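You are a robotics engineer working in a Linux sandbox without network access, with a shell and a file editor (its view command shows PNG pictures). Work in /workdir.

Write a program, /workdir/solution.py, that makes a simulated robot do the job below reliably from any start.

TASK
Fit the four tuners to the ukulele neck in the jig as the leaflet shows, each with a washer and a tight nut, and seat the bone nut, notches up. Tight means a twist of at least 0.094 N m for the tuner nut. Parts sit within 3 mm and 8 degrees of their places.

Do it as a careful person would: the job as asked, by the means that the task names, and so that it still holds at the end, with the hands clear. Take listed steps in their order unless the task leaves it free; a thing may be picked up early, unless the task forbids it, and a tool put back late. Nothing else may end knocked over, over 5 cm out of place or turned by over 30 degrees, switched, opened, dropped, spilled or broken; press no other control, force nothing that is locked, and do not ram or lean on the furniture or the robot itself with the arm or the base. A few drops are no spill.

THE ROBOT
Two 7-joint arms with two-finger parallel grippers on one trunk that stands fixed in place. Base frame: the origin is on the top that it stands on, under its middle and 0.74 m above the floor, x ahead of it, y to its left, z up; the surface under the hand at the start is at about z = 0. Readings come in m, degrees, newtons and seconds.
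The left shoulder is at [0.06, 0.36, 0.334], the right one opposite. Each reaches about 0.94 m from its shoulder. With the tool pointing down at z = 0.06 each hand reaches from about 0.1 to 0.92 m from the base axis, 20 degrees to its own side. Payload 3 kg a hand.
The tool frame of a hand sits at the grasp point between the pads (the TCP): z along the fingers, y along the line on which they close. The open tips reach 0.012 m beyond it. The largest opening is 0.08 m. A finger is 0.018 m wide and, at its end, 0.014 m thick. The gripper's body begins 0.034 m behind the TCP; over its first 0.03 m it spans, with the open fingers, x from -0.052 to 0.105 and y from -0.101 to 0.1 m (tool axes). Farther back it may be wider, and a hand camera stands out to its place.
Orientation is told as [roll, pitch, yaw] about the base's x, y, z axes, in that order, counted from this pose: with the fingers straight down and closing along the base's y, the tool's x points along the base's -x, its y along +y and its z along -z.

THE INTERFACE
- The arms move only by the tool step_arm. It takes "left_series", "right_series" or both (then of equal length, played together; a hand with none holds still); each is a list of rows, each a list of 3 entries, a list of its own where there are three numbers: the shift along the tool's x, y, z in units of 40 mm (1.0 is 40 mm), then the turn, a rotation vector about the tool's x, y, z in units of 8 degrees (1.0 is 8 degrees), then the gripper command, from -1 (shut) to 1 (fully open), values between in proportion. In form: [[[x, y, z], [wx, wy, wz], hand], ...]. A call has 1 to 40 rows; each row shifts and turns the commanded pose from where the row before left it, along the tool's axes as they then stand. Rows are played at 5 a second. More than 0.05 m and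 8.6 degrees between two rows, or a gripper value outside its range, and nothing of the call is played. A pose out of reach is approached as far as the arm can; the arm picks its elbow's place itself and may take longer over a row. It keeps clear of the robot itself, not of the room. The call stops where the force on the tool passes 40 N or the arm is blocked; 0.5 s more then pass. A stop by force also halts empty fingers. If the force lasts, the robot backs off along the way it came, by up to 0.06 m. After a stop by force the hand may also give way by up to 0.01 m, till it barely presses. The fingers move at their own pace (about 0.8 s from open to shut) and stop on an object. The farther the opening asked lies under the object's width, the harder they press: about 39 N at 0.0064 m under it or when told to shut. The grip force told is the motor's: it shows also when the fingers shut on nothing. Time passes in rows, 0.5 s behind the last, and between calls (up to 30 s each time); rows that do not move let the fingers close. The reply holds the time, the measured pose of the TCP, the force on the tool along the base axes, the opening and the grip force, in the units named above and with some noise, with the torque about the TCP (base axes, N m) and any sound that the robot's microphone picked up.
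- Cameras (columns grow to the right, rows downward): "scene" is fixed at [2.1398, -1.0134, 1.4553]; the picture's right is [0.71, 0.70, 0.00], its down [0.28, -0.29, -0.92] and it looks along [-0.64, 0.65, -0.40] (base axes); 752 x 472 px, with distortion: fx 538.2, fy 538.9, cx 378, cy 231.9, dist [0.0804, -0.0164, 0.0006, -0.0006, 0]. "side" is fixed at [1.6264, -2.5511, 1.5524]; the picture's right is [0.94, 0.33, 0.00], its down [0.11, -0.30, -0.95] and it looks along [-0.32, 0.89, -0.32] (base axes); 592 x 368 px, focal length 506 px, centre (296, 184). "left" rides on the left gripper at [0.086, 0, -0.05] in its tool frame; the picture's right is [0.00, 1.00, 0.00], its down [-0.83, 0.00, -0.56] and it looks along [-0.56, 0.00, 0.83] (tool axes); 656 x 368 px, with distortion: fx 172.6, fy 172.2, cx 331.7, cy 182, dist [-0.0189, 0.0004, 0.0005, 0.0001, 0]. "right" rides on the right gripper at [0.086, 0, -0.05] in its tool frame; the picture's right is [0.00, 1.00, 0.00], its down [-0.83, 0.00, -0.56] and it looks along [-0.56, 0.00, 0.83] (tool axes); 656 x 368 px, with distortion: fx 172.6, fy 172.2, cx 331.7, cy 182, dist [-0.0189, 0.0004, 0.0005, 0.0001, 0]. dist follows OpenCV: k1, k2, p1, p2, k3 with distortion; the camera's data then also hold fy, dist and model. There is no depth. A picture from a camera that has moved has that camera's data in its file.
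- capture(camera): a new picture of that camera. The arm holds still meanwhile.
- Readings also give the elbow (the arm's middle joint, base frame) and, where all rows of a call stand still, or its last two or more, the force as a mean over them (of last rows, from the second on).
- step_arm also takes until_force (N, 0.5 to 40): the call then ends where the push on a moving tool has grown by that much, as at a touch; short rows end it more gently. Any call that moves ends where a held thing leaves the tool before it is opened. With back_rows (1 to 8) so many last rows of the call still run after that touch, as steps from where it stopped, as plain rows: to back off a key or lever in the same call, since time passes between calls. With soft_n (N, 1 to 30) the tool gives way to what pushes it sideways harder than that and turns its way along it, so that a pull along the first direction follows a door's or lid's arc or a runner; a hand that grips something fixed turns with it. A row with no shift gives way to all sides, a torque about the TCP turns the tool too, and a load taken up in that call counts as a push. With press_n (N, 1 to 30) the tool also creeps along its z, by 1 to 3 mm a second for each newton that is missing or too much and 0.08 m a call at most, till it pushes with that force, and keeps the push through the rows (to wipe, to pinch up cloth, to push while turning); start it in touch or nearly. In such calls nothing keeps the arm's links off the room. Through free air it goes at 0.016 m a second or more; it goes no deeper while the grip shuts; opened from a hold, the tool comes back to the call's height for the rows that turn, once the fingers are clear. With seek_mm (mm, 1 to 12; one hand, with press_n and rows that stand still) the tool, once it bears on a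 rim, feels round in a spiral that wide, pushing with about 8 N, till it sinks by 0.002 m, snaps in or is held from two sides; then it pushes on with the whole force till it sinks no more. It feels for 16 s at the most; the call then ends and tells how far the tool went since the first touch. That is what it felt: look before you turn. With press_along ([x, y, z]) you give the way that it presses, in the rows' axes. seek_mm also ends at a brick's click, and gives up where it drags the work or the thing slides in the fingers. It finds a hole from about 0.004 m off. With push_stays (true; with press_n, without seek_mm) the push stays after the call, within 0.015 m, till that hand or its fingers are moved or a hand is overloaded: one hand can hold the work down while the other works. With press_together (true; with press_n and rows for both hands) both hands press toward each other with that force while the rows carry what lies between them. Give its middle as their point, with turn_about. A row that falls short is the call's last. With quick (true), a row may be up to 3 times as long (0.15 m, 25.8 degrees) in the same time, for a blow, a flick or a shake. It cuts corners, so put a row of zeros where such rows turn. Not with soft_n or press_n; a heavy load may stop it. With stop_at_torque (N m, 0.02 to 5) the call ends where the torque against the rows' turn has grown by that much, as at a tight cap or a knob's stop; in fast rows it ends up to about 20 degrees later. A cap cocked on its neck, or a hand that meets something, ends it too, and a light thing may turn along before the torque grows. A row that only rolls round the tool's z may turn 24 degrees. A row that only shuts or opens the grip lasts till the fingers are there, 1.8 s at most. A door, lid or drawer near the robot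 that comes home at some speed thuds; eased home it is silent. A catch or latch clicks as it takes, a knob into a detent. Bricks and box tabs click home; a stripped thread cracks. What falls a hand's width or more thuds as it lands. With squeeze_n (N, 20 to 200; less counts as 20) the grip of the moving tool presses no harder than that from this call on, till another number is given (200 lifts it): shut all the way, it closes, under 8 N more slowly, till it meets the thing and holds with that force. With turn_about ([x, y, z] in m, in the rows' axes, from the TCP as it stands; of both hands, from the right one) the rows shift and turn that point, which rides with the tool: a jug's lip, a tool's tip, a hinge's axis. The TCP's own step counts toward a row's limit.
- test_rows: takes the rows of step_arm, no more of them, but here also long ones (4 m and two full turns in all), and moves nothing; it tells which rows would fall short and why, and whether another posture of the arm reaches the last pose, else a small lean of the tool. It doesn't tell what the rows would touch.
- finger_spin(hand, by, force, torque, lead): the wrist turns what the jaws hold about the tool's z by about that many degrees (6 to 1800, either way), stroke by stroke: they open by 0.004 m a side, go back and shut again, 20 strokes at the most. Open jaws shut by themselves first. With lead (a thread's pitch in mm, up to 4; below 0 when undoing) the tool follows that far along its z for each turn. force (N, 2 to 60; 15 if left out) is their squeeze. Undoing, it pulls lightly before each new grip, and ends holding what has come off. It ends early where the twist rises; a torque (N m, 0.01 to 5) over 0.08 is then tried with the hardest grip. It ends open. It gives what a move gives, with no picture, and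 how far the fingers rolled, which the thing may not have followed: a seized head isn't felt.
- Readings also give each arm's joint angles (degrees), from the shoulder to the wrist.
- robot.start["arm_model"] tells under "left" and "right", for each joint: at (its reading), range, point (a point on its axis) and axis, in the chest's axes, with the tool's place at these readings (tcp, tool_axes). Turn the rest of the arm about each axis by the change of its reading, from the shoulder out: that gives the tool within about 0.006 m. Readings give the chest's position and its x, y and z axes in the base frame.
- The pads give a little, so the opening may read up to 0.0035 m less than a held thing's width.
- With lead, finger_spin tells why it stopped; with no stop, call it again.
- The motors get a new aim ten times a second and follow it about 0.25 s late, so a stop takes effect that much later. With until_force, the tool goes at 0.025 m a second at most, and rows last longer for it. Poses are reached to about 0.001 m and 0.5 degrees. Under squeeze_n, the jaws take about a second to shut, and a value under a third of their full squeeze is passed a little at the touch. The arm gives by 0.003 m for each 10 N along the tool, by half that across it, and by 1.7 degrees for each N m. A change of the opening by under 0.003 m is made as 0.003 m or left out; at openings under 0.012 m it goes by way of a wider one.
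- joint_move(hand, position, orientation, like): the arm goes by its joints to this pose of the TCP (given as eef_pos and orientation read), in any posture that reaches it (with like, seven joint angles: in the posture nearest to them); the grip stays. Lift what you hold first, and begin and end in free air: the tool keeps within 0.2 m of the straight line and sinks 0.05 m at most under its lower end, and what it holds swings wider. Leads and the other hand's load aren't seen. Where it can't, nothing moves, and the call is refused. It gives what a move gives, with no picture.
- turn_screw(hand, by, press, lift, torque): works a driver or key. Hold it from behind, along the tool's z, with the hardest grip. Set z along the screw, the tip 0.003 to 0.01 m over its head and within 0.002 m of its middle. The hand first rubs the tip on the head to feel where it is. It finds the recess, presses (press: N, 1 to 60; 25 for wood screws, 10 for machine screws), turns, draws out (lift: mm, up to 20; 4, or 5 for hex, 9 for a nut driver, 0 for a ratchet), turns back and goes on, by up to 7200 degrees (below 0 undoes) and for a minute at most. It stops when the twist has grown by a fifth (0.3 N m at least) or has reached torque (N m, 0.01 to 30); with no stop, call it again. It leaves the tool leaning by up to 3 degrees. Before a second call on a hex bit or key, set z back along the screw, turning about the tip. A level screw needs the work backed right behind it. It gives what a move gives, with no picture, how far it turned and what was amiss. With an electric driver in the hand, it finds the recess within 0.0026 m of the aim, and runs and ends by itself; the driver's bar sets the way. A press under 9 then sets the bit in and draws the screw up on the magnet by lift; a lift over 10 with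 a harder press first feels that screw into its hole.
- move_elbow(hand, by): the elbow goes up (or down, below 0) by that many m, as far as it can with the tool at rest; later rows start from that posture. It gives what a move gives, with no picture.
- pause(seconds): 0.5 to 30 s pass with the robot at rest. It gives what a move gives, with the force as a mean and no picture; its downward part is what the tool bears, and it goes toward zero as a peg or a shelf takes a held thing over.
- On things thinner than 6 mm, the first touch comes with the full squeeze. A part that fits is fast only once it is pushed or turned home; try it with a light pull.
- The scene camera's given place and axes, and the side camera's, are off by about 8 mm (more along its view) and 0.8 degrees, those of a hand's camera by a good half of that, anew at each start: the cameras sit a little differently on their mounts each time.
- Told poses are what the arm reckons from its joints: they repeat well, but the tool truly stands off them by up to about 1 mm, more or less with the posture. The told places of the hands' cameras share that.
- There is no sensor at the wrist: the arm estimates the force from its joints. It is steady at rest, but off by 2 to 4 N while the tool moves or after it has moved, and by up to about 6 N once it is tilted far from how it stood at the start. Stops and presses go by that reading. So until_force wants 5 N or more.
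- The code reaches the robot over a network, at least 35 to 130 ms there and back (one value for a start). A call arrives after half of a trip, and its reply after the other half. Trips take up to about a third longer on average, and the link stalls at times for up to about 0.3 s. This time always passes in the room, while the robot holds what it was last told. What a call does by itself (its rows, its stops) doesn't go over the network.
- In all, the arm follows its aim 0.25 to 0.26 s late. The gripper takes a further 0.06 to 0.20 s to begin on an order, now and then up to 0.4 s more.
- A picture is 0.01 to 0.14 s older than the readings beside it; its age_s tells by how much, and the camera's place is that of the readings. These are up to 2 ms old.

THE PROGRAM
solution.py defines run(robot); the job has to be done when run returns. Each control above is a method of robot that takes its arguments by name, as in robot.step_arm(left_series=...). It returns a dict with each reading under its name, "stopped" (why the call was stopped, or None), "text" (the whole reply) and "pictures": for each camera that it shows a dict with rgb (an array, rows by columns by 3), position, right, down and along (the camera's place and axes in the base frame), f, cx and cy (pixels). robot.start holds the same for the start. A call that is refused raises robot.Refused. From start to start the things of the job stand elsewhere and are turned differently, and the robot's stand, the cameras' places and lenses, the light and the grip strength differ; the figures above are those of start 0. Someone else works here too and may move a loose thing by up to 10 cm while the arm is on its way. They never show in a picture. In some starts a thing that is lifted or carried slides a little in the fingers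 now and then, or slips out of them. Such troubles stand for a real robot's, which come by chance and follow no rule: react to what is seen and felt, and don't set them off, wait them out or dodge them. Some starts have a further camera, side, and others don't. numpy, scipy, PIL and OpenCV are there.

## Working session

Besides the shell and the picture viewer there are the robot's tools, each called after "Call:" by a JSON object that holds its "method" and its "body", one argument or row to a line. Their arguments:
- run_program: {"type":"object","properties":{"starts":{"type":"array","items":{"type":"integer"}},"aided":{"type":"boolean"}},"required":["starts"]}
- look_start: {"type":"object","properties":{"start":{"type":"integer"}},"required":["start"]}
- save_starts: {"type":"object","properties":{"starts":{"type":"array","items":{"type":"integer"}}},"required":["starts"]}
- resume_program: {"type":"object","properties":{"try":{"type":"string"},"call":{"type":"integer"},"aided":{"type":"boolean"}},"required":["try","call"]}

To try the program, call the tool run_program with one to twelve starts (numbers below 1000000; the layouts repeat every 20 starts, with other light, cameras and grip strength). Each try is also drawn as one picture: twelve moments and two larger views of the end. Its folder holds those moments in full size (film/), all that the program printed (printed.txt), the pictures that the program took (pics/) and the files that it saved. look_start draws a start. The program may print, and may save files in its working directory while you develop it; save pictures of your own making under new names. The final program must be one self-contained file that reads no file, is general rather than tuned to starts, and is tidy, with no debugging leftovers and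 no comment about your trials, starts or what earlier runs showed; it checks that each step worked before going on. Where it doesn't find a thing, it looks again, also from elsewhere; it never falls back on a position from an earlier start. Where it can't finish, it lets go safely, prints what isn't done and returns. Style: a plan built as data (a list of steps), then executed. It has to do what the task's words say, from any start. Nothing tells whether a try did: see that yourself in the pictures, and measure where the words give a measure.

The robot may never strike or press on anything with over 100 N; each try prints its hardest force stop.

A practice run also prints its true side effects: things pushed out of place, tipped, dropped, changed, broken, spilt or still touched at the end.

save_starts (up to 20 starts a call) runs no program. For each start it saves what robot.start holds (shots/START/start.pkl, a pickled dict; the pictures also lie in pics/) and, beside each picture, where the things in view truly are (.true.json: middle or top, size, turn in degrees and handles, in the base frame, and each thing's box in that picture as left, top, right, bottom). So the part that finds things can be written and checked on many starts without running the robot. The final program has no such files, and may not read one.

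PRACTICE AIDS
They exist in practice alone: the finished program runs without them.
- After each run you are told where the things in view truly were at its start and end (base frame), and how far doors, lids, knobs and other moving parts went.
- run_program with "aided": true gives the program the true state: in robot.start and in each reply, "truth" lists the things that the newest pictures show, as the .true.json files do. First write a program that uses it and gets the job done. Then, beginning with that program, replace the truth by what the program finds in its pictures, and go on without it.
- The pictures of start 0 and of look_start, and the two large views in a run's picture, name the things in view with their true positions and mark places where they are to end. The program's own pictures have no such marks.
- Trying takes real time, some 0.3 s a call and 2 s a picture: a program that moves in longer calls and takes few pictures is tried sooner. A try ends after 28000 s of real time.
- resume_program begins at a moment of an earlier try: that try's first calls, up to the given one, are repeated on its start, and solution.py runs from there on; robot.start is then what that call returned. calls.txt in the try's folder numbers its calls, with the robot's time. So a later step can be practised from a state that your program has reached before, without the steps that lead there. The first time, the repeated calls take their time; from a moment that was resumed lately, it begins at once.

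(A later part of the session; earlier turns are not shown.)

```bash
cd /workdir; cat src/60_* src/70_*
```

```text
# ---------------------------------------------------------------- the bench: free ways and looks

DETOURS = [(0, 0, 1)] + [(ahead, outward, first_rise)  # how a way leaves its ends; the share that it rises first
                         for ahead, outward in ((60, 0), (40, 70), (130, 0)) for first_rise in (1, 0.4, 0)]
AROUND = [(20, 55), (85, 0), (20, -55), (0, 0), (85, 65), (85, -65), (140, 0)]  # camera behind and aside of a point


class Bench:
    """What stands where, and moving the arms among it."""

    def __init__(self, robot):
        self.robot = robot
        self.left, self.right = Arm(robot, "left"), Arm(robot, "right")
        self.things = []
        self.swing = 0.0  # added to the yaw of all looks, so that a second look differs from the first

    def other(self, arm):
        return self.right if arm is self.left else self.left

    def room(self, arm, pose, opening=None, ignore=None):
        """The least gap around an arm at a tool pose: as things are now, or planned with an opening."""
        moving = [Thing(finger_shape(round(opening or max(arm.opening, arm.asked_opening))), pose),
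                  Thing(HAND, pose), arm.forearm(pose)]
        standing = [thing for thing in self.things if thing not in (ignore, arm.load)]
        if not opening:
            other = self.other(arm)
            standing += [Thing(HAND, other.pose), Thing(finger_shape(round(other.opening)), other.pose)]
            moving += [Thing(arm.load.shape, pose @ arm.hold)] if arm.load else []
        return min([part.low[2] for part in moving] + [part.clearance(thing) for part in moving for thing in standing])

    def route(self, arm, end):
        """A way to a pose that is free and within reach: straight, or else over and round things."""
        ends = arm.aim, end
        tight = [(pose[:3, 3], self.room(arm, pose) - 1) for pose in ends]

        def free(pose):
            needed = min([9.0] + [room + 0.2 * np.linalg.norm(pose[:3, 3] - place) for place, room in tight])
            at_an_end = any(np.linalg.norm(pose[:3, 3] - place) < 40 for place, _ in tight)
            return (at_an_end or arm.reaches(pose, 0)) and self.room(arm, pose) >= needed

        def free_way(way):
            poses = list(between(way, 12, 7))
            return all(map(free, poses[::4])) and all(map(free, poses))

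        @lru_cache
        def leg(which, height, detour):
            (ahead, outward, first_rise), pose = DETOURS[detour], ends[which]
            rise = max(0, height - pose[2, 3])
            way = [pose] + [raised(pose, first_rise * rise)] * 2 + [shift(ahead, outward * arm.side, rise) @ pose]
            return way if free_way(way) else None

        options = [(0, 0, 0)] + sorted(
            itertools.product((50, 90, 130, 170, 215), *[range(len(DETOURS))] * 2),
            key=lambda option: option[0] + sum(np.hypot(*DETOURS[detour][:2]) for detour in option[1:]))
        refusals = 0
        for height, leaving, arriving in options:
            out, back = leg(0, height, leaving), leg(1, height, arriving)
            middle = out and back and arm.sweep(out[-1], back[-1])
            if middle and free_way(out[-1:] + middle):
                way = out[1:] + middle + back[-2::-1] if height else middle
                if arm.can_follow(way):
                    return way
                refusals += 1
                if refusals > 12:
                    break
        return None

    def travel(self, arm, end):
        way = self.route(arm, end)
        if way is None:
            raise Trouble(f"no free way for the {arm.name} arm")
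        self.follow(arm, way)

    def follow(self, arm, way):
        if not arm.move(*way):
            raise Trouble(f"the {arm.name} arm was stopped on its way")

    def park(self, arm):
        place, yaw = np.array([480, 520 * arm.side, 260]), -45 * arm.side
        if arm.flipped:
            arm.move(shift(40, 0, max(0, 220 - arm.aim[2, 3])) @ arm.aim)
            arm.read(self.robot.joint_move(hand=arm.name, position=(place / 1000).tolist(),
                                           orientation=[0, 0, yaw], like=arm.easy_joints))
            arm.forget_aim()
        elif np.linalg.norm(arm.aim[:3, 3] - place) > 20:
            self.travel(arm, tool_down(place, yaw))

    def arms_for(self, place):
        return sorted((self.left, self.right), key=lambda arm: np.linalg.norm(arm.shoulder - place))

    def call_on(self, arm):
        """Clear the bench for an arm."""
        self.park(self.other(arm))
        if arm.flipped:
            self.park(arm)
        return arm

    def looks(self, arm, target, offsets, height=120, yaw=None, count=None):
        """Pictures of a point from camera places (behind, aside) of it, at a yaw that is free."""
        yaw = (tool_yaw(arm.aim) if yaw is None else yaw) + self.swing
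        count = count or len(offsets)
        options = itertools.product((0, 20, 35), (0, 35, 70), np.arange(-165, 181, 15))
        for pitch, higher, swing in sorted(options, key=lambda o: 5 * o[0] + 3 * o[1] + abs(o[2])):
            poses = [arm.viewpoint(target + (height + higher + 1.2 * pitch) * Z - behind * level(yaw + swing)
                                   + aside * level(yaw + swing + 90), yaw + swing, pitch)
                     for behind, aside in offsets]
            poses = [pose for pose in poses if arm.reaches(pose, 20) and self.room(arm, pose) > 9][:count]
            way = len(poses) == count and self.route(arm, poses[0])
            if way:
                self.follow(arm, way)
                views = [arm.look()]
                for pose in poses[1:]:
                    way = self.route(arm, pose)
                    if way:
                        self.follow(arm, way)
                        views.append(arm.look())
                return views
        raise Trouble("no free place to look from")


# ---------------------------------------------------------------- keeping track of things

OVERVIEWS = [(560, -40, 180), (480, -40, 180), (470, -220, 90), (430, -40, 0)]  # tool x, y and yaw
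SURVEY = [(90, 0, 90), (90, 120, 90), (-90, 120, 90), (-90, 0, 90), (0, -60, 0)]  # ahead, outward and yaw
SURVEY_CENTRES = [(70, -350, 10), (70, 350, 10), (70, -110, 10), (70, 110, 10)]  # on the mat
HEAD_MIDDLE = (0, -150, HEAD_TOP)


def over_posts(height, yaws, side=0):
    return [shift(x, y, height) @ turn(Z, yaw) for x, y in POSTS if x * side >= 0 for yaw in yaws]


SEATS = {  # in the jig's frame
    TUNERS[1]: over_posts(POCKET_FLOOR, [0], 1),
    TUNERS[-1]: over_posts(POCKET_FLOOR, [180], -1),
    NECK: [np.eye(4)],
    WASHER: over_posts(HEAD_TOP, range(0, 360, 30)),
    NUT: over_posts(HEAD_TOP + WASHER_HEIGHT, range(0, 360, 30)),
    BONE: [shift(0, SLOT_Y, SLOT_FLOOR) @ turn(Z, yaw) for yaw in (-90, 90)]}


def flat_distance(first, second):
    return np.linalg.norm((np.asarray(first) - second)[:2])


def is_at_jig_height(neck, tolerance):
    """Whether the neck lies level at the height where nothing but the jig holds it."""
    return abs(neck[2, 3]) < tolerance and tilt(neck) < 3


class Stock(Bench):
    """The bench, kept up to date from pictures."""

    def __init__(self, robot):
        super().__init__(robot)
        self.mat = self.leaflet = self.jig = self.neck = None
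        self.calibrated = []
        self.mirages = []  # the things that turned out not to be where they were believed

    def parts(self, kind):
        return [thing for thing in self.things if thing.kind is kind]

    def fitted(self, kind):
        return [part for part in self.parts(kind) if part.seat is not None]

    def loose(self, kind):
        return [part for part in self.parts(kind) if part.seat is None]

    def missing(self, kind):
        return kind.count - len(self.parts(kind))

    def vacant(self, part):
        """The seats for a part that no other one has taken."""
        taken = [other.seat[:3, 3] for other in self.fitted(part.kind) if other is not part]
        return [seat for seat in SEATS[part.shape] if all(flat_distance(seat[:3, 3], place) > 5 for place in taken)]

    def seat_near(self, part):
        """The vacant seat that a part is in or right above, if any."""
        local, centre = inverse(self.jig.pose) @ part.pose, part.shape.centre
        seats = [seat for seat in self.vacant(part)
                 if flat_distance(apply(seat, centre), apply(local, centre)) < 3 and local[2, 3] > seat[2, 3] - 5]
        return min(seats, key=lambda seat: gap(seat, local)[1], default=None)

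    def seat_of(self, part):
        """The seat in which a part is seen to sit, if any."""
        seat, local = self.seat_near(part), inverse(self.jig.pose) @ part.pose
        if seat is None:
            return None
        distance, angle = gap(seat, local)
        if part.shape is WASHER:  # its post keeps it in place, and its shine blurs its tilt
            return seat if distance < 3 and tilt(local) < 15 else None
        return seat if distance < 2.2 and angle < 7 else None

    def ground(self):
        return Ground([self.mat, self.jig] + [self.neck] * (self.neck.seat is not None))

    def screens(self, place, but=None):
        """The things that may hide a place from a camera."""
        return [thing for thing in self.things
                if thing is not but and (thing.kind is None or flat_distance(thing.centre, place) < 100)]

    def forget(self, part):
        self.things.remove(part)
        self.mirages.append(part)

    def move_jig(self, pose):
        self.jig.put(pose)
        for thing in self.things:
            if thing.seat is not None:
                thing.put(pose @ thing.seat)

    # ------------------------------------------------------------ the jig and the neck

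    def find_fixtures(self):
        """Find the mat, the leaflet, the jig and the neck from high above."""
        arm, views, tuners = self.call_on(self.right), [], self.fitted(TUNER_KIND)
        for x, y, yaw in OVERVIEWS[:4 if self.things else 3]:  # the last one is close to the leaflet
            self.travel(arm, tool_down((x, y + self.swing, 290), yaw))
            views.append(arm.look())
        mat = self.mat.pose if self.calibrated else find_mat(views)
        leaflet, _ = find_flat(LEAFLET, mat @ shift(-207), (30, 130), 6, views)
        neck, neck_score = find_upright_neck(mat, views)
        if neck_score < 0.4:
            neck, neck_score = find_fallen_neck(mat, self.neck.pose if self.things else mat, views)
        if tuners and is_at_jig_height(neck, 5):
            jig, jig_score = fit(NECK, levelled(neck), views, FLAT), neck_score
        else:
            jig, jig_score = find_flat(JIG, self.jig.pose if self.calibrated else mat,
                                       (110, 110) if self.swing else (40, 60), 12, views, [Thing(NECK, neck), *tuners])
        if neck_score < 0.35 or jig_score < (0.25 if tuners else 0.4):
            raise Trouble("the jig and the neck were not both found")
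        if not self.things:
            self.things = [Thing(shape, mat) for shape in (MAT, LEAFLET, JIG, NECK)]
            self.mat, self.leaflet, self.jig, self.neck = self.things
        for thing, pose in zip(self.things, (mat, leaflet, jig, neck)):
            thing.put(pose)
        self.move_jig(jig)

    def calibrate(self, name):
        """Measure where a camera sits on its hand, from views of the jig all round."""
        arm, views = self.call_on(getattr(self, name)), []
        for yaw, y, height in ((0, -150, 100), (90, -150, 100), (180, -150, 100), (180, 20, 170), (0, 60, 170)):
            views += self.looks(arm, apply(self.jig.pose, (0, y, BLOCK_TOP)), [(30, 0)], height, -yaw * arm.side)
        before = arm.mount
        jig = fit_mount(arm, JIG, self.jig.pose, views, (10, 8, 6) + COARSE, [self.neck])
        if match(JIG, jig, views, [self.neck]) < 0.55:
            arm.mount = before
            raise Astray(f"the {name} camera's pictures do not agree on the jig")
        self.move_jig(jig)
        self.calibrated.append(arm)

    def look_at_head(self, arm, yaw=None):
        return self.looks(arm, apply(self.jig.pose, HEAD_MIDDLE), AROUND, 105, yaw, 3)

    def refit_jig(self, views):
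        """Correct the jig's place, by the neck once that is in it; tells whether the pictures show it."""
        frame = self.jig.pose @ shift(*HEAD_MIDDLE)
        shape, hiding = (JIG, self.things[3:]) if self.neck.seat is None else (NECK, self.things[4:])
        hiding = [thing for thing in hiding if thing in self.screens(frame[:3, 3])]
        pose = fit(shape, self.jig.pose, views, (2, 2, 0, 0, 0, 0.3), COARSE, hiding, frame)
        shown = match(shape, pose, views, hiding) > 0.3
        if shown:
            self.move_jig(pose)
        return shown

    def measure_jig(self, arm, yaw=None):
        views = self.look_at_head(arm, yaw)
        if not self.refit_jig(views):
            raise Astray("the jig is not where it was")
        return views

    def measure_neck(self):
        """Measure from close by how the neck lies."""
        arm, views = self.call_on(self.left), []
        for y, height, count in ((HEAD_MIDDLE[1], 100, 3), (60, 130, 2)):
            place = apply(self.neck.pose, NECK_AXIS + y * Y)
            views += self.looks(arm, place + max(0, HEAD_TOP - place[2]) * Z, AROUND, height, count=count)
        poses = search(NECK, scattered([self.neck.pose], NECK_AXIS, 4000, (5, 8, 5), (2, 8, 2)), views, 2.5, 8, 4)
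        pose, score = best_fit(NECK, [self.neck.pose, *poses], views, (3, 3, 3, 2, 2, 1), (6, 5) + COARSE, self.things[4:])
        if score < 0.3:
            raise Astray("the neck is not where it was")
        self.neck.put(pose)
        return views

    # ------------------------------------------------------------ the small parts

    def is_new(self, part):
        """Whether a part that was made out in pictures is one of the missing ones."""
        return (self.missing(part.kind) > 0
                and all(np.linalg.norm(part.centre - other.centre) > 8 for other in self.parts(part.kind))
                and all(part.clearance(other) > -1.5 for other in self.things if other.kind))

    def is_plain(self, part, views):
        """Whether pictures from afar leave no doubt of a part; stray edges and corners resemble rings."""
        tilted = tilt(part.pose) > 15
        return (part.score > part.kind.sure + 0.1 * tilted and not (tilted and part.shape in (WASHER, NUT))
                and all(flat_distance(part.centre, mirage.centre) > 6 for mirage in self.mirages)
                and (part.kind is not NUT_KIND or tint(NUT_KIND, part.centre, views, self.things[:4]) > 0.035))

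    def notice(self, kind, views, centre):
        """Add the missing parts of a kind that the pictures show plainly; gives the doubtful ones."""
        def is_open(spot):
            return (-150 < apply(inverse(self.mat.pose), spot)[0] < 258 and flat_distance(spot, centre) < 330
                    and all(part.shape.distance(apply(inverse(part.pose), [spot]))[0] > 4 for part in self.things[4:]))

        ground, cells, hunches = self.ground(), centre + grid(steps(230, 1.5), steps(230, 1.5))[:, :, 0], []
        pegs = apply(self.mat.pose, outline(PEGS, PEG_SHOULDER + 1)) if kind is WASHER_KIND else []
        places = spots(kind, cells, views, ground, self.things[:4])
        for candidates, thorough, most in ((pegs, False, 4), (places, False, 10), (places, True, 4)):
            found = [identify(kind, spot, views, ground, self.screens(spot), thorough)
                     for spot in list(filter(is_open, candidates))[:most + self.missing(kind)] if self.missing(kind)]
            for part in sorted(found, key=lambda part: -part.score):
                on_post = kind is NUT_KIND and self.seat_near(part) is not None
                if part.score > 0.75 * kind.sure and self.is_new(part) and not on_post:
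                    (self.things if self.is_plain(part, views) else hunches).append(part)
        return sorted(hunches, key=lambda part: -part.score)

    def follow_up(self, hunches):
        """Keep those of some doubtful parts that two close looks bear out."""
        for part in itertools.islice(filter(self.is_new, hunches), 3):
            self.things.append(part)
            arm = self.call_on(self.arms_for(part.centre)[0])
            if self.inspect(arm, part):
                self.inspect(arm, part, 80)

    def survey(self, centre, kinds):
        """Look for missing parts about a place on the mat."""
        centre = apply(self.mat.pose, centre)
        arm, views = self.call_on(self.arms_for(centre)[0]), []
        for ahead, outward, yaw in SURVEY:
            target = np.clip(centre + (ahead, outward * arm.side, 0), (300, -600, 10), (640, 600, 10))
            views += self.looks(arm, target, [(50, 0)], 190, -yaw * arm.side)
        for hunches in [self.notice(kind, views, centre) for kind in kinds if self.missing(kind)]:
            self.follow_up(hunches)

    def search_head(self, kind):
        """Look for a part that has fallen into one of its seats or onto the neck's head."""
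        views, hunches = self.measure_jig(self.call_on(self.arms_for(self.jig.centre)[0])), []
        hiding = self.screens(apply(self.jig.pose, HEAD_MIDDLE))
        for shape in kind.shapes:
            seated = [raised(self.jig.pose @ seat @ turn(Z, yaw), height) for yaw in steps(12, 6)
                      for seat in self.vacant(Thing(shape, self.jig.pose, kind)) for height in np.arange(0, 8, 1.6)]
            options = [(seated, 0.28)] if seated else []
            if shape in (WASHER, NUT):
                places = apply(self.jig.pose, grid(steps(30, 1.5), steps(52, 1.5) - 152, [HEAD_TOP]))
                options.append((spread(kind.flat_turns, places), 0.8 * kind.sure))
            for poses, least in options:
                found = [Thing(shape, pose, kind, match(shape, pose, views, hiding))
                         for pose in search(shape, np.array(poses), views, 1.0, 1, 8)]
                hunches += [part for part in found if part.score > least]
        self.follow_up(sorted(hunches, key=lambda part: -part.score))

    def find_missing(self, kind):
        """Look for the parts of a kind that are not accounted for, first where the last one was lost."""
        lost = [part.centre for part in self.mirages if part.kind is kind][-1:]
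        centres = [apply(inverse(self.mat.pose), place) for place in lost]
        centres += sorted(SURVEY_CENTRES, key=lambda centre: sum(
            flat_distance(apply(self.mat.pose, centre), place) for place in lost))
        fell_near_head = any(flat_distance(place, apply(self.jig.pose, HEAD_MIDDLE)) < 110 for place in lost)
        if self.missing(kind) and fell_near_head and (kind is TUNER_KIND or self.neck.seat is not None):
            self.search_head(kind)
        for centre in centres:
            if self.missing(kind):
                self.survey(centre, sorted(KINDS, key=lambda other: other is not kind)[:4 if self.swing else 1])

    def least_match(self, part):
        """Less proof is needed of a part at a seat, where it is expected and partly hidden."""
        return part.kind.sure * (1.0 if self.seat_near(part) is None else 0.7)

    def second_look(self, part, views):
        """What the pictures show where a part is believed to be."""
        spot = apply(part.pose, part.kind.anchor_of(part.shape))
        scene = part.kind, spot, views, self.ground(), self.screens(spot, part)
        found = identify(*scene, False, [part.pose])
        if found.score < self.least_match(part) + 0.1 or tilt(found.pose) > 3:
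            found = max(found, identify(*scene, True, [found.pose]), key=lambda option: option.score)
        return found

    def inspect(self, arm, part, swing=0):
        """Look at a part and its neighbours till it is seen where it was last seen; tells whether it is there."""
        for _ in range(3):
            place = part.centre
            try:
                views = self.looks(arm, place, AROUND, 105, tool_yaw(arm.aim) + swing, 3)
            except Trouble:
                self.forget(part)
                raise
            if self.seat_near(part) is not None:
                self.refit_jig(views)
            neighbours = [other for kind in KINDS for other in self.loose(kind)
                          if other is not part and flat_distance(other.centre, place) < 60]
            for other in [part] + neighbours:
                found = self.second_look(other, views)
                if found.score > (self.least_match(found) if other is part else other.score):
                    other.shape, other.score = found.shape, found.score
                    other.put(found.pose)
                elif other is part or found.score < 0.6 * other.kind.sure:
                    self.forget(other)
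            if part not in self.things or np.linalg.norm(part.centre - place) < 3.5:
                return part in self.things
            swing = 80
        self.forget(part)
        return False

    def locate(self, kind):
        """A loose part of a kind, seen from close by: one that lies on the work, or else one that stands well."""
        for _ in range(4):
            self.find_missing(kind)
            if not self.loose(kind):
                break
            part = min(self.loose(kind), key=lambda part: (
                part.snags + tilt(part.pose) / 60 - part.score - 9 * (part.centre[2] > BLOCK_TOP)))
            if self.inspect(self.call_on(self.arms_for(part.centre)[0]), part):
                return part
        self.things = [thing for thing in self.things if thing.kind is None or thing.seat is not None]
        raise Trouble(f"no loose {kind.name} was found")  # it may have been taken for another part
```

```bash
cd /workdir; cat src/80_*
```

```text
# ---------------------------------------------------------------- grasps and seats

ALL_ROUND = range(0, 360, 15)


@dataclass(frozen=True, eq=False)
class Grasp:
    pose: np.ndarray  # of the tool in the part's frame, as the jaws close
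    hold: np.ndarray  # of the part in the tool's frame, once it is pressed between them
    width: float
    cost: float
    lowest: float  # how far above its seat the part is brought; None if the grasp only serves to move it


def grasps(frame, width, headings, leans, pads, lowest=None, cost=0.0, skews=(0,)):
    """Grasps that close across a frame's z, lean about the closing line and have its origin at (x, z) on the pads."""
    found = []
    for heading, lean, skew, (x, z) in itertools.product(headings, leans, skews, pads):
        jaws, pad = frame @ tool_down((0, 0, 0), heading) @ turn(Y, lean), shift(-x, 0, -z)
        found.append(Grasp(jaws @ turn(X, skew) @ pad, inverse(jaws @ pad), width,
                           cost + 0.5 * abs(lean) + abs(skew) + 2 * abs(x), lowest))
    return found


def tuner_grasps(side):
    bush, knob = shift(0, 0, 26), shift(31, 5 * side, 6) @ turn(X, 90)
    return (grasps(bush, 7.7, ALL_ROUND, steps(30, 10), [(0, 2)], -4)
            + grasps(bush, 7.7, ALL_ROUND, steps(90, 10), [(0, 2), (-4, 8), (4, 8)])
            + grasps(knob, 5.6, (0, 180), steps(180, 15), [(0, 8)], cost=30, skews=steps(20, 10)))


def neck_grasps():
    found = []
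    for y in (20, 0, 45, -25, 70):
        middle, width, leans, cost = shift(0, y, 70), 38.9 + 0.039 * y, steps(20, 10), abs(y - 20) / 2
        found += grasps(middle, width, [-90], leans, [(0, 6)], -1.5, cost)
        for roll, span, pad in ((0, width, 6), (-90, 20, 4), (90, 20, 4), (180, width, 8)):
            found += grasps(middle @ turn(Y, roll), span, (-90, 90), leans, [(0, pad)], None, cost, steps(20, 10))
    return found


def washer_grasps():
    rim, headings = shift(0, 0, WASHER_HEIGHT / 2), np.arange(0, 360, 7.5)
    return ([grasp for lean in steps(20, 5)
             for grasp in grasps(rim, 17, headings, [lean], [(0, 5.5 + 0.12 * abs(lean))], 9.5)]
            + grasps(rim, 17, ALL_ROUND, [0], [(0, 11.3)], 9.5, cost=40)
            + grasps(rim, 17, ALL_ROUND, steps(90, 10), [(0, 9.5), (-8.3, 11.7), (8.3, 11.7)], cost=40))


def nut_grasps():
    middle, flats = shift(0, 0, NUT_HEIGHT / 2), range(0, 360, 60)
    return (grasps(middle, 13.1, flats, [0], [(0, 10)], 3)
            + grasps(middle, 13.1, flats, steps(90, 10), [(x, 10) for x in (0, -6, 6, -9, 9)])
            + grasps(middle, 14.0, ALL_ROUND, steps(90, 10), [(x, 10) for x in (0, -5, 5)], cost=25))


def bone_grasps():
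    faces, ends = (-90, 90), (0, 180)
    return (grasps(shift(0, 0, 7.5), 5, faces, [0], [(x, 10.2) for x in (0, -4, 4)], -1.5)
            + grasps(shift(0, 0, 6), 5, faces, steps(60, 10), [(x, 9) for x in (0, -12, 12)])
            + grasps(shift(0, 0, 5), 36, ends, steps(180, 10), [(0, 9), (-7.5, 10.9), (7.5, 10.9)]))


@dataclass(frozen=True, eq=False)
class Recipe:
    """How a part is held and brought into its seat."""
    grasps: list
    hover: float  # height over the seat at which it is clear of everything
    entered: float  # if it stops higher than this over the seat, it stands on a rim
    force: float  # that ends the way down
    squeeze: float = 200


RECIPES = {
    TUNERS[1]: Recipe(tuner_grasps(1), 14, 3.5, 12),
    TUNERS[-1]: Recipe(tuner_grasps(-1), 14, 3.5, 12),
    NECK: Recipe(neck_grasps(), 38, 2, 12),
    WASHER: Recipe(washer_grasps(), 26, 15, 5, squeeze=20),
    NUT: Recipe(nut_grasps(), 25, 12.5, 6),
    BONE: Recipe(bone_grasps(), 12, 2, 8)}
MARGINS = [(14, 3.0, 0), (9, 1.5, 20), (5, 0.5, 50)]  # opening over the part's width, room kept, cost
LANE_X, LANE_Y, LANE_HEIGHT = 115, 265, 75  # the way round the jig on which parts are carried
RELEASE = 9  # how much wider than the part the jaws open to let go


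def drawn_back(pose, length):
    """A tool pose drawn back along the jaws' faces, as nearly upward as they allow."""
    return shift(*length * unit(Z - pose[2, 1] * pose[:3, 1])) @ pose


def hand_tilt(pose):
    return 180 - tilt(pose)


def attitudes(shape, hold, width, drop=0.0):
    """Tool poses that set a held part on a spot at the origin, with their costs; round it the floor may drop."""
    fingers, options = finger_shape(round(width + RELEASE)).corners, []
    for lean in steps(55, 5):
        tool = FINGERS_DOWN @ turn(Y, lean)
        bottom, fingertip, hand = (apply(tool, corners)[:, 2].min() for corners in (
            apply(hold, shape.corners), fingers, HAND.corners + 3 * Z))
        fall = max(0, bottom - min(fingertip, hand + drop) + 1)
        if fall < 5:
            options.append((tilt(tool @ hold) + 0.3 * abs(lean) + 3 * fall + 0.2 * drop,
                            raised(tool, fall + 0.5 - bottom)))
    return sorted(options, key=lambda option: option[0])


def on_rest(roll, yaw):
    """The neck's pose on the mat with its head just above the rest."""
    rolled = turn(Y, roll) @ shift(*-HEAD.centre)
    head, heel = (apply(rolled, NECK.corners[end * NECK.corners[:, 1] > 100])[:, 2].min() for end in (-1, 1))
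    pitch = np.degrees(np.arctan2(MAT_TOP - heel - REST_TOP + head, 315))
    return shift(*REST_MIDDLE) @ shift(0, 0, 1 - head) @ turn(Z, yaw) @ turn(X, pitch) @ rolled


# ---------------------------------------------------------------- taking and putting down

class Handler(Stock):
    """Plans and makes the moves with a part in the hand."""

    def jaws_fit(self, arm, pose, opening, margin, ignore=None):
        """Whether the hand can come down to a pose with this opening, keeping a margin to its sides."""
        return (all(arm.reaches(drawn_back(pose, back), 3, 170) for back in (0, 40))
                and self.room(arm, pose, opening, ignore) > -0.4
                and all(self.room(arm, drawn_back(pose, back), opening, ignore) > margin
                        for back in (margin + 0.6, 10, 20, 30, 40)))

    def takings(self, part, rate):
        """Arm, grasp and opening for each way to take a part, roomy and well rated ones first."""
        options = []
        for rank, arm in enumerate(self.arms_for(part.centre)):
            for grasp in RECIPES[part.shape].grasps:
                pose = part.pose @ grasp.pose
                cost = rate(arm, grasp) if hand_tilt(pose) < 52 else None
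                if cost is not None:
                    cost += 100 * rank + hand_tilt(pose) / 2 + arm.strain(pose)
                    options += [(cost + extra, arm, grasp, grasp.width + wider, margin)
                                for wider, margin, extra in MARGINS]
        for _, arm, grasp, opening, margin in sorted(options, key=lambda option: option[0]):
            pose, shut = part.pose @ grasp.pose, grasp.width + 2
            if (self.jaws_fit(arm, pose, opening, margin) and self.room(arm, pose, shut, part) > -0.4
                    and Thing(finger_shape(round(shut)), np.eye(4)).clearance(Thing(part.shape, grasp.hold)) > 0):
                yield arm, grasp, opening

    def free_seats(self, arm, part, grasp):
        """Vacant seats and the tool pose at each: the least strained first, and those behind others."""
        options = [(seat, raised(self.jig.pose @ seat @ grasp.pose, max(1, grasp.lowest))) for seat in self.vacant(part)]
        return sorted(options, key=lambda option: arm.strain(option[1]) - flat_distance(option[1][:3, 3], part.centre) / 20)

    def fittings(self, part):
        """Arm, grasp, opening and seat for each way to fit a part from where it lies."""
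        def rate(arm, grasp):
            if grasp.lowest is None or (part is self.neck and arm is self.right):
                return None
            if part.shape in (WASHER, NUT):
                return grasp.cost
            return min((grasp.cost + arm.strain(pose) for _, pose in self.free_seats(arm, part, grasp)), default=None)

        for arm, grasp, opening in self.takings(part, rate):
            for seat, pose in self.free_seats(arm, part, grasp):
                if arm.reaches(pose) and self.jaws_fit(arm, pose, grasp.width + RELEASE, 0.5, part):
                    yield arm, grasp, opening, seat
                    break

    def clear_spots(self, arm, part):
        """Level spots with room for a part, each with the drop around it: on the mat and on the neck's rest."""
        heights = Ground([thing for thing in self.things if thing is not part])
        disc = np.vstack([ring(radius, 0, 40) for radius in range(4, 56, 6)])
        places = apply(self.mat.pose, grid(np.arange(-50, 215, 12), steps(460, 12)).reshape(-1, 3))
        places = [place + heights.under(place) * Z for place in places
                  if np.ptp(heights.under(place + disc)) == 0 and heights.under(place) < MAT_TOP + 1]
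        places.sort(key=lambda place: flat_distance(place, part.centre) + flat_distance(place, arm.shoulder + 430 * X))
        return {0.0: places[:30:5], REST_TOP - MAT_TOP: [apply(self.mat.pose, REST_MIDDLE)]}

    def ways_down(self, part, hold, width):
        """Cost, tool pose and drop of the attitudes in which a part can be set down, the best first."""
        drops = [0.0] + [REST_TOP - MAT_TOP] * (self.neck.seat is not None)
        return sorted(((cost, tool, drop) for drop in drops for cost, tool in attitudes(part.shape, hold, width, drop)[:3]),
                      key=lambda option: option[0])

    def resting_places(self, arm, part, hold, width):
        """Tool poses that leave a part on a clear spot, as upright as may be."""
        if part is self.neck:
            rolls = sorted(steps(max(0, tilt(part.pose) - 15), 4), key=abs)
            poses = [self.mat.pose @ on_rest(roll, yaw) @ inverse(hold)
                     for roll in rolls for yaw in sorted(steps(12, 4), key=abs)]
        else:
            places = self.clear_spots(arm, part)
            poses = [shift(*place) @ turn(Z, yaw + self.swing) @ shift(*-apply(tool @ hold, part.shape.centre)[:2]) @ tool
                     for _, tool, drop in self.ways_down(part, hold, width) for place in places[drop]
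                     for yaw in sorted(steps(180, 30), key=lambda yaw: abs(yaw + 45 * arm.side))]
        for pose in poses:
            if (hand_tilt(pose) < 60 and arm.reaches(pose) and self.jaws_fit(arm, pose, width + RELEASE, 0.5, part)
                    and all(Thing(part.shape, raised(pose @ hold, 3)).clearance(thing) > 0
                            for thing in self.things if thing is not part)):
                yield pose

    def take_to_fit(self, part):
        """Take a part so that it can be fitted; gives the arm, the grasp and the seat, or None."""
        for arm, grasp, opening, seat in itertools.islice(self.fittings(part), 20):
            if self.take(arm, part, grasp, opening):
                return arm, grasp, seat
        return None

    def rearrange(self, part):
        """Move a part that cannot be fitted from where it lies to a clear spot."""
        def rate(_, grasp):
            if part is self.neck:
                return 2 * hand_tilt(grasp.pose) + grasp.cost / 2
            ways = self.ways_down(part, grasp.hold, grasp.width)
            return ways[0][0] + grasp.cost / 2 if ways else None

        for arm, grasp, opening in itertools.islice(self.takings(part, rate), 60):
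            can_rest = next(self.resting_places(arm, part, grasp.hold, grasp.width), None) is not None
            if can_rest and self.take(arm, part, grasp, opening):
                return self.set_aside(arm)
        raise Trouble("there is no room to take hold of the part")

    def reach_round(self, arm, part, grasp, opening):
        """Bring the open jaws down round a part; tells whether the arm has a way there."""
        pose = part.pose @ grasp.pose
        self.call_on(arm).asked_opening = opening
        way = self.route(arm, drawn_back(pose, 40))
        if way is None or not arm.can_follow(way + [pose]):
            return False
        self.follow(arm, way)
        self.check_still_there(part, arm.look())
        arm.move(drawn_back(pose, 20), stride=10)
        arm.feel(pose, 4, 8)
        if gap(arm.pose, pose)[0] > 2:
            raise Trouble("the jaws met something on their way down")
        arm.centre_jaws(pose)
        return True

    def take(self, arm, part, grasp, opening):
        """Grip and lift a part; tells whether the arm has a way there."""
        if not self.reach_round(arm, part, grasp, opening):
            return False
        miss = (inverse(arm.pose) @ part.pose @ grasp.pose)[:3, 3]
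        arm.grip(0, RECIPES[part.shape].squeeze)
        if not arm.holds(grasp.width):
            arm.grip(opening)
            if part.kind and part.snags > 1:
                self.forget(part)
            raise Trouble("the jaws did not close on the part")
        arm.load, arm.hold, arm.held_width = part, shift(miss[0], 0, miss[2]) @ grasp.hold, grasp.width
        if not arm.move(raised(arm.aim, 60 if part is self.neck else 25), stride=8) or not arm.holds(grasp.width):
            raise Trouble("the part did not come up with the jaws")
        return True

    def check_still_there(self, part, view):
        hiding = self.screens(part.centre, part)
        pose = fit(part.shape, part.pose, [view], FLAT, COARSE[2:], hiding)
        found, expected = support(part.shape, pose, [view], hiding)
        moved = found < 0.2 * (expected - 15) or np.linalg.norm(apply(pose, part.shape.centre) - part.centre) > 3
        if moved and not part.snags:
            raise (Astray if part is self.neck else Trouble)("the part has moved")

    def let_go(self, arm):
        """Open the jaws and draw back; a neck that stands aslant is rolled on by drawing aside first."""
        part, arm.load = arm.load, None
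        arm.grip(arm.held_width + RELEASE)
        if part is self.neck and tilt(part.pose) > 25:
            arm.move(shift(*40 * unit(-arm.aim[:3, 2] * (1, 1, 0)) + 10 * Z) @ arm.aim, stride=3, until_force=20)
        arm.move(drawn_back(arm.aim, 30), stride=8)

    def set_aside(self, arm):
        for pose in itertools.islice(self.resting_places(arm, arm.load, arm.hold, arm.held_width), 12):
            way = self.route(arm, raised(pose, 20))
            if way and arm.can_follow(way + [pose]):
                self.follow(arm, way)
                arm.feel(pose, 3, 7)
                return self.let_go(arm)
        raise Trouble("there is no clear spot to put the part down")

    def check_hold(self, arm, view):
        """See whether a tuner or the bone nut has slid down or turned between the jaws."""
        part = arm.load
        if part.kind in (TUNER_KIND, BONE_KIND):
            spins = steps(15 * (part.kind is TUNER_KIND), 2.5)
            poses = np.array([raised(part.pose, -slide) @ turn(Z, spin) for slide in np.arange(-2, 9, 0.7) for spin in spins])
            pose = search(part.shape, poses, [view], 1.0, 1)[0]
            pose = fit(part.shape, pose, [view], (0.1, 0.1, 1.5, 0, 0, spins.max() / 4), frame=pose)
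            if match(part.shape, pose, [view]) > max(0.35, match(part.shape, part.pose, [view]) + 0.16):
                arm.hold = inverse(arm.pose) @ pose
                part.put(pose)

    def over(self, arm, seat, height):
        """The tool pose that has its load this high over a seat."""
        return raised(self.jig.pose @ seat @ inverse(arm.hold), height)

    def lane(self, arm, end):
        """Tool poses that lead to the head over the open mat; a part that fell beside the neck would be out of reach."""
        (x, y, _), (end_x, end_y, end_z) = apply(inverse(self.jig.pose), [arm.aim[:3, 3], end[:3, 3]])
        beside = (LANE_X, np.clip(y, -LANE_Y, LANE_Y), LANE_HEIGHT)
        if abs(x) < 40 and abs(y) < 215:
            return []
        if arm.load.kind is TUNER_KIND and y < -215:
            places = [(end_x, -LANE_Y, end_z)]
        else:
            places = [beside, (LANE_X, end_y, end_z)]
        return [shift(*place) @ turn(Z, bearing(place - arm.shoulder) - bearing(end[:3, 3] - arm.shoulder))
                @ shift(*-end[:3, 3]) @ end for place in apply(self.jig.pose, places)]

    def carry(self, arm, seat):
        """Bring the load over its seat, and measure both from there."""
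        hover, views = RECIPES[arm.load.shape].hover, []
        for pose in self.lane(arm, self.over(arm, seat, hover + 12)):
            way = self.route(arm, pose)
            if way:
                self.follow(arm, way)
        for height in (hover + 12, hover):
            views.append(arm.look())
            self.check_hold(arm, views[-1])
            if not self.refit_jig(views) and height == hover:
                self.measure_jig(arm)
            self.travel(arm, self.over(arm, seat, height))

    def insert(self, arm, seat, lowest):
        """Lower the load into its seat, trying small offsets while it lands on a rim."""
        recipe = RECIPES[arm.load.shape]
        self.carry(arm, seat)
        for offset in np.vstack([ring(0, 0, 1), ring(0.8, 0, 5), ring(1.6, 0, 8)]):
            aside = shift(*offset)
            if offset.any():
                arm.move(raised(arm.aim, 2.5), aside @ self.over(arm, seat, self.height_over(arm, seat) + 2.5))
            arm.feel(aside @ self.over(arm, seat, lowest), 2, recipe.force)
            if not arm.holds(arm.held_width):
                raise Trouble("the part has slipped out of the jaws")
            if self.height_over(arm, seat) < recipe.entered:
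                return
        raise Trouble("the part does not go into its place")

    def height_over(self, arm, seat):
        return arm.pose[2, 3] - self.over(arm, seat, 0)[2, 3]
```

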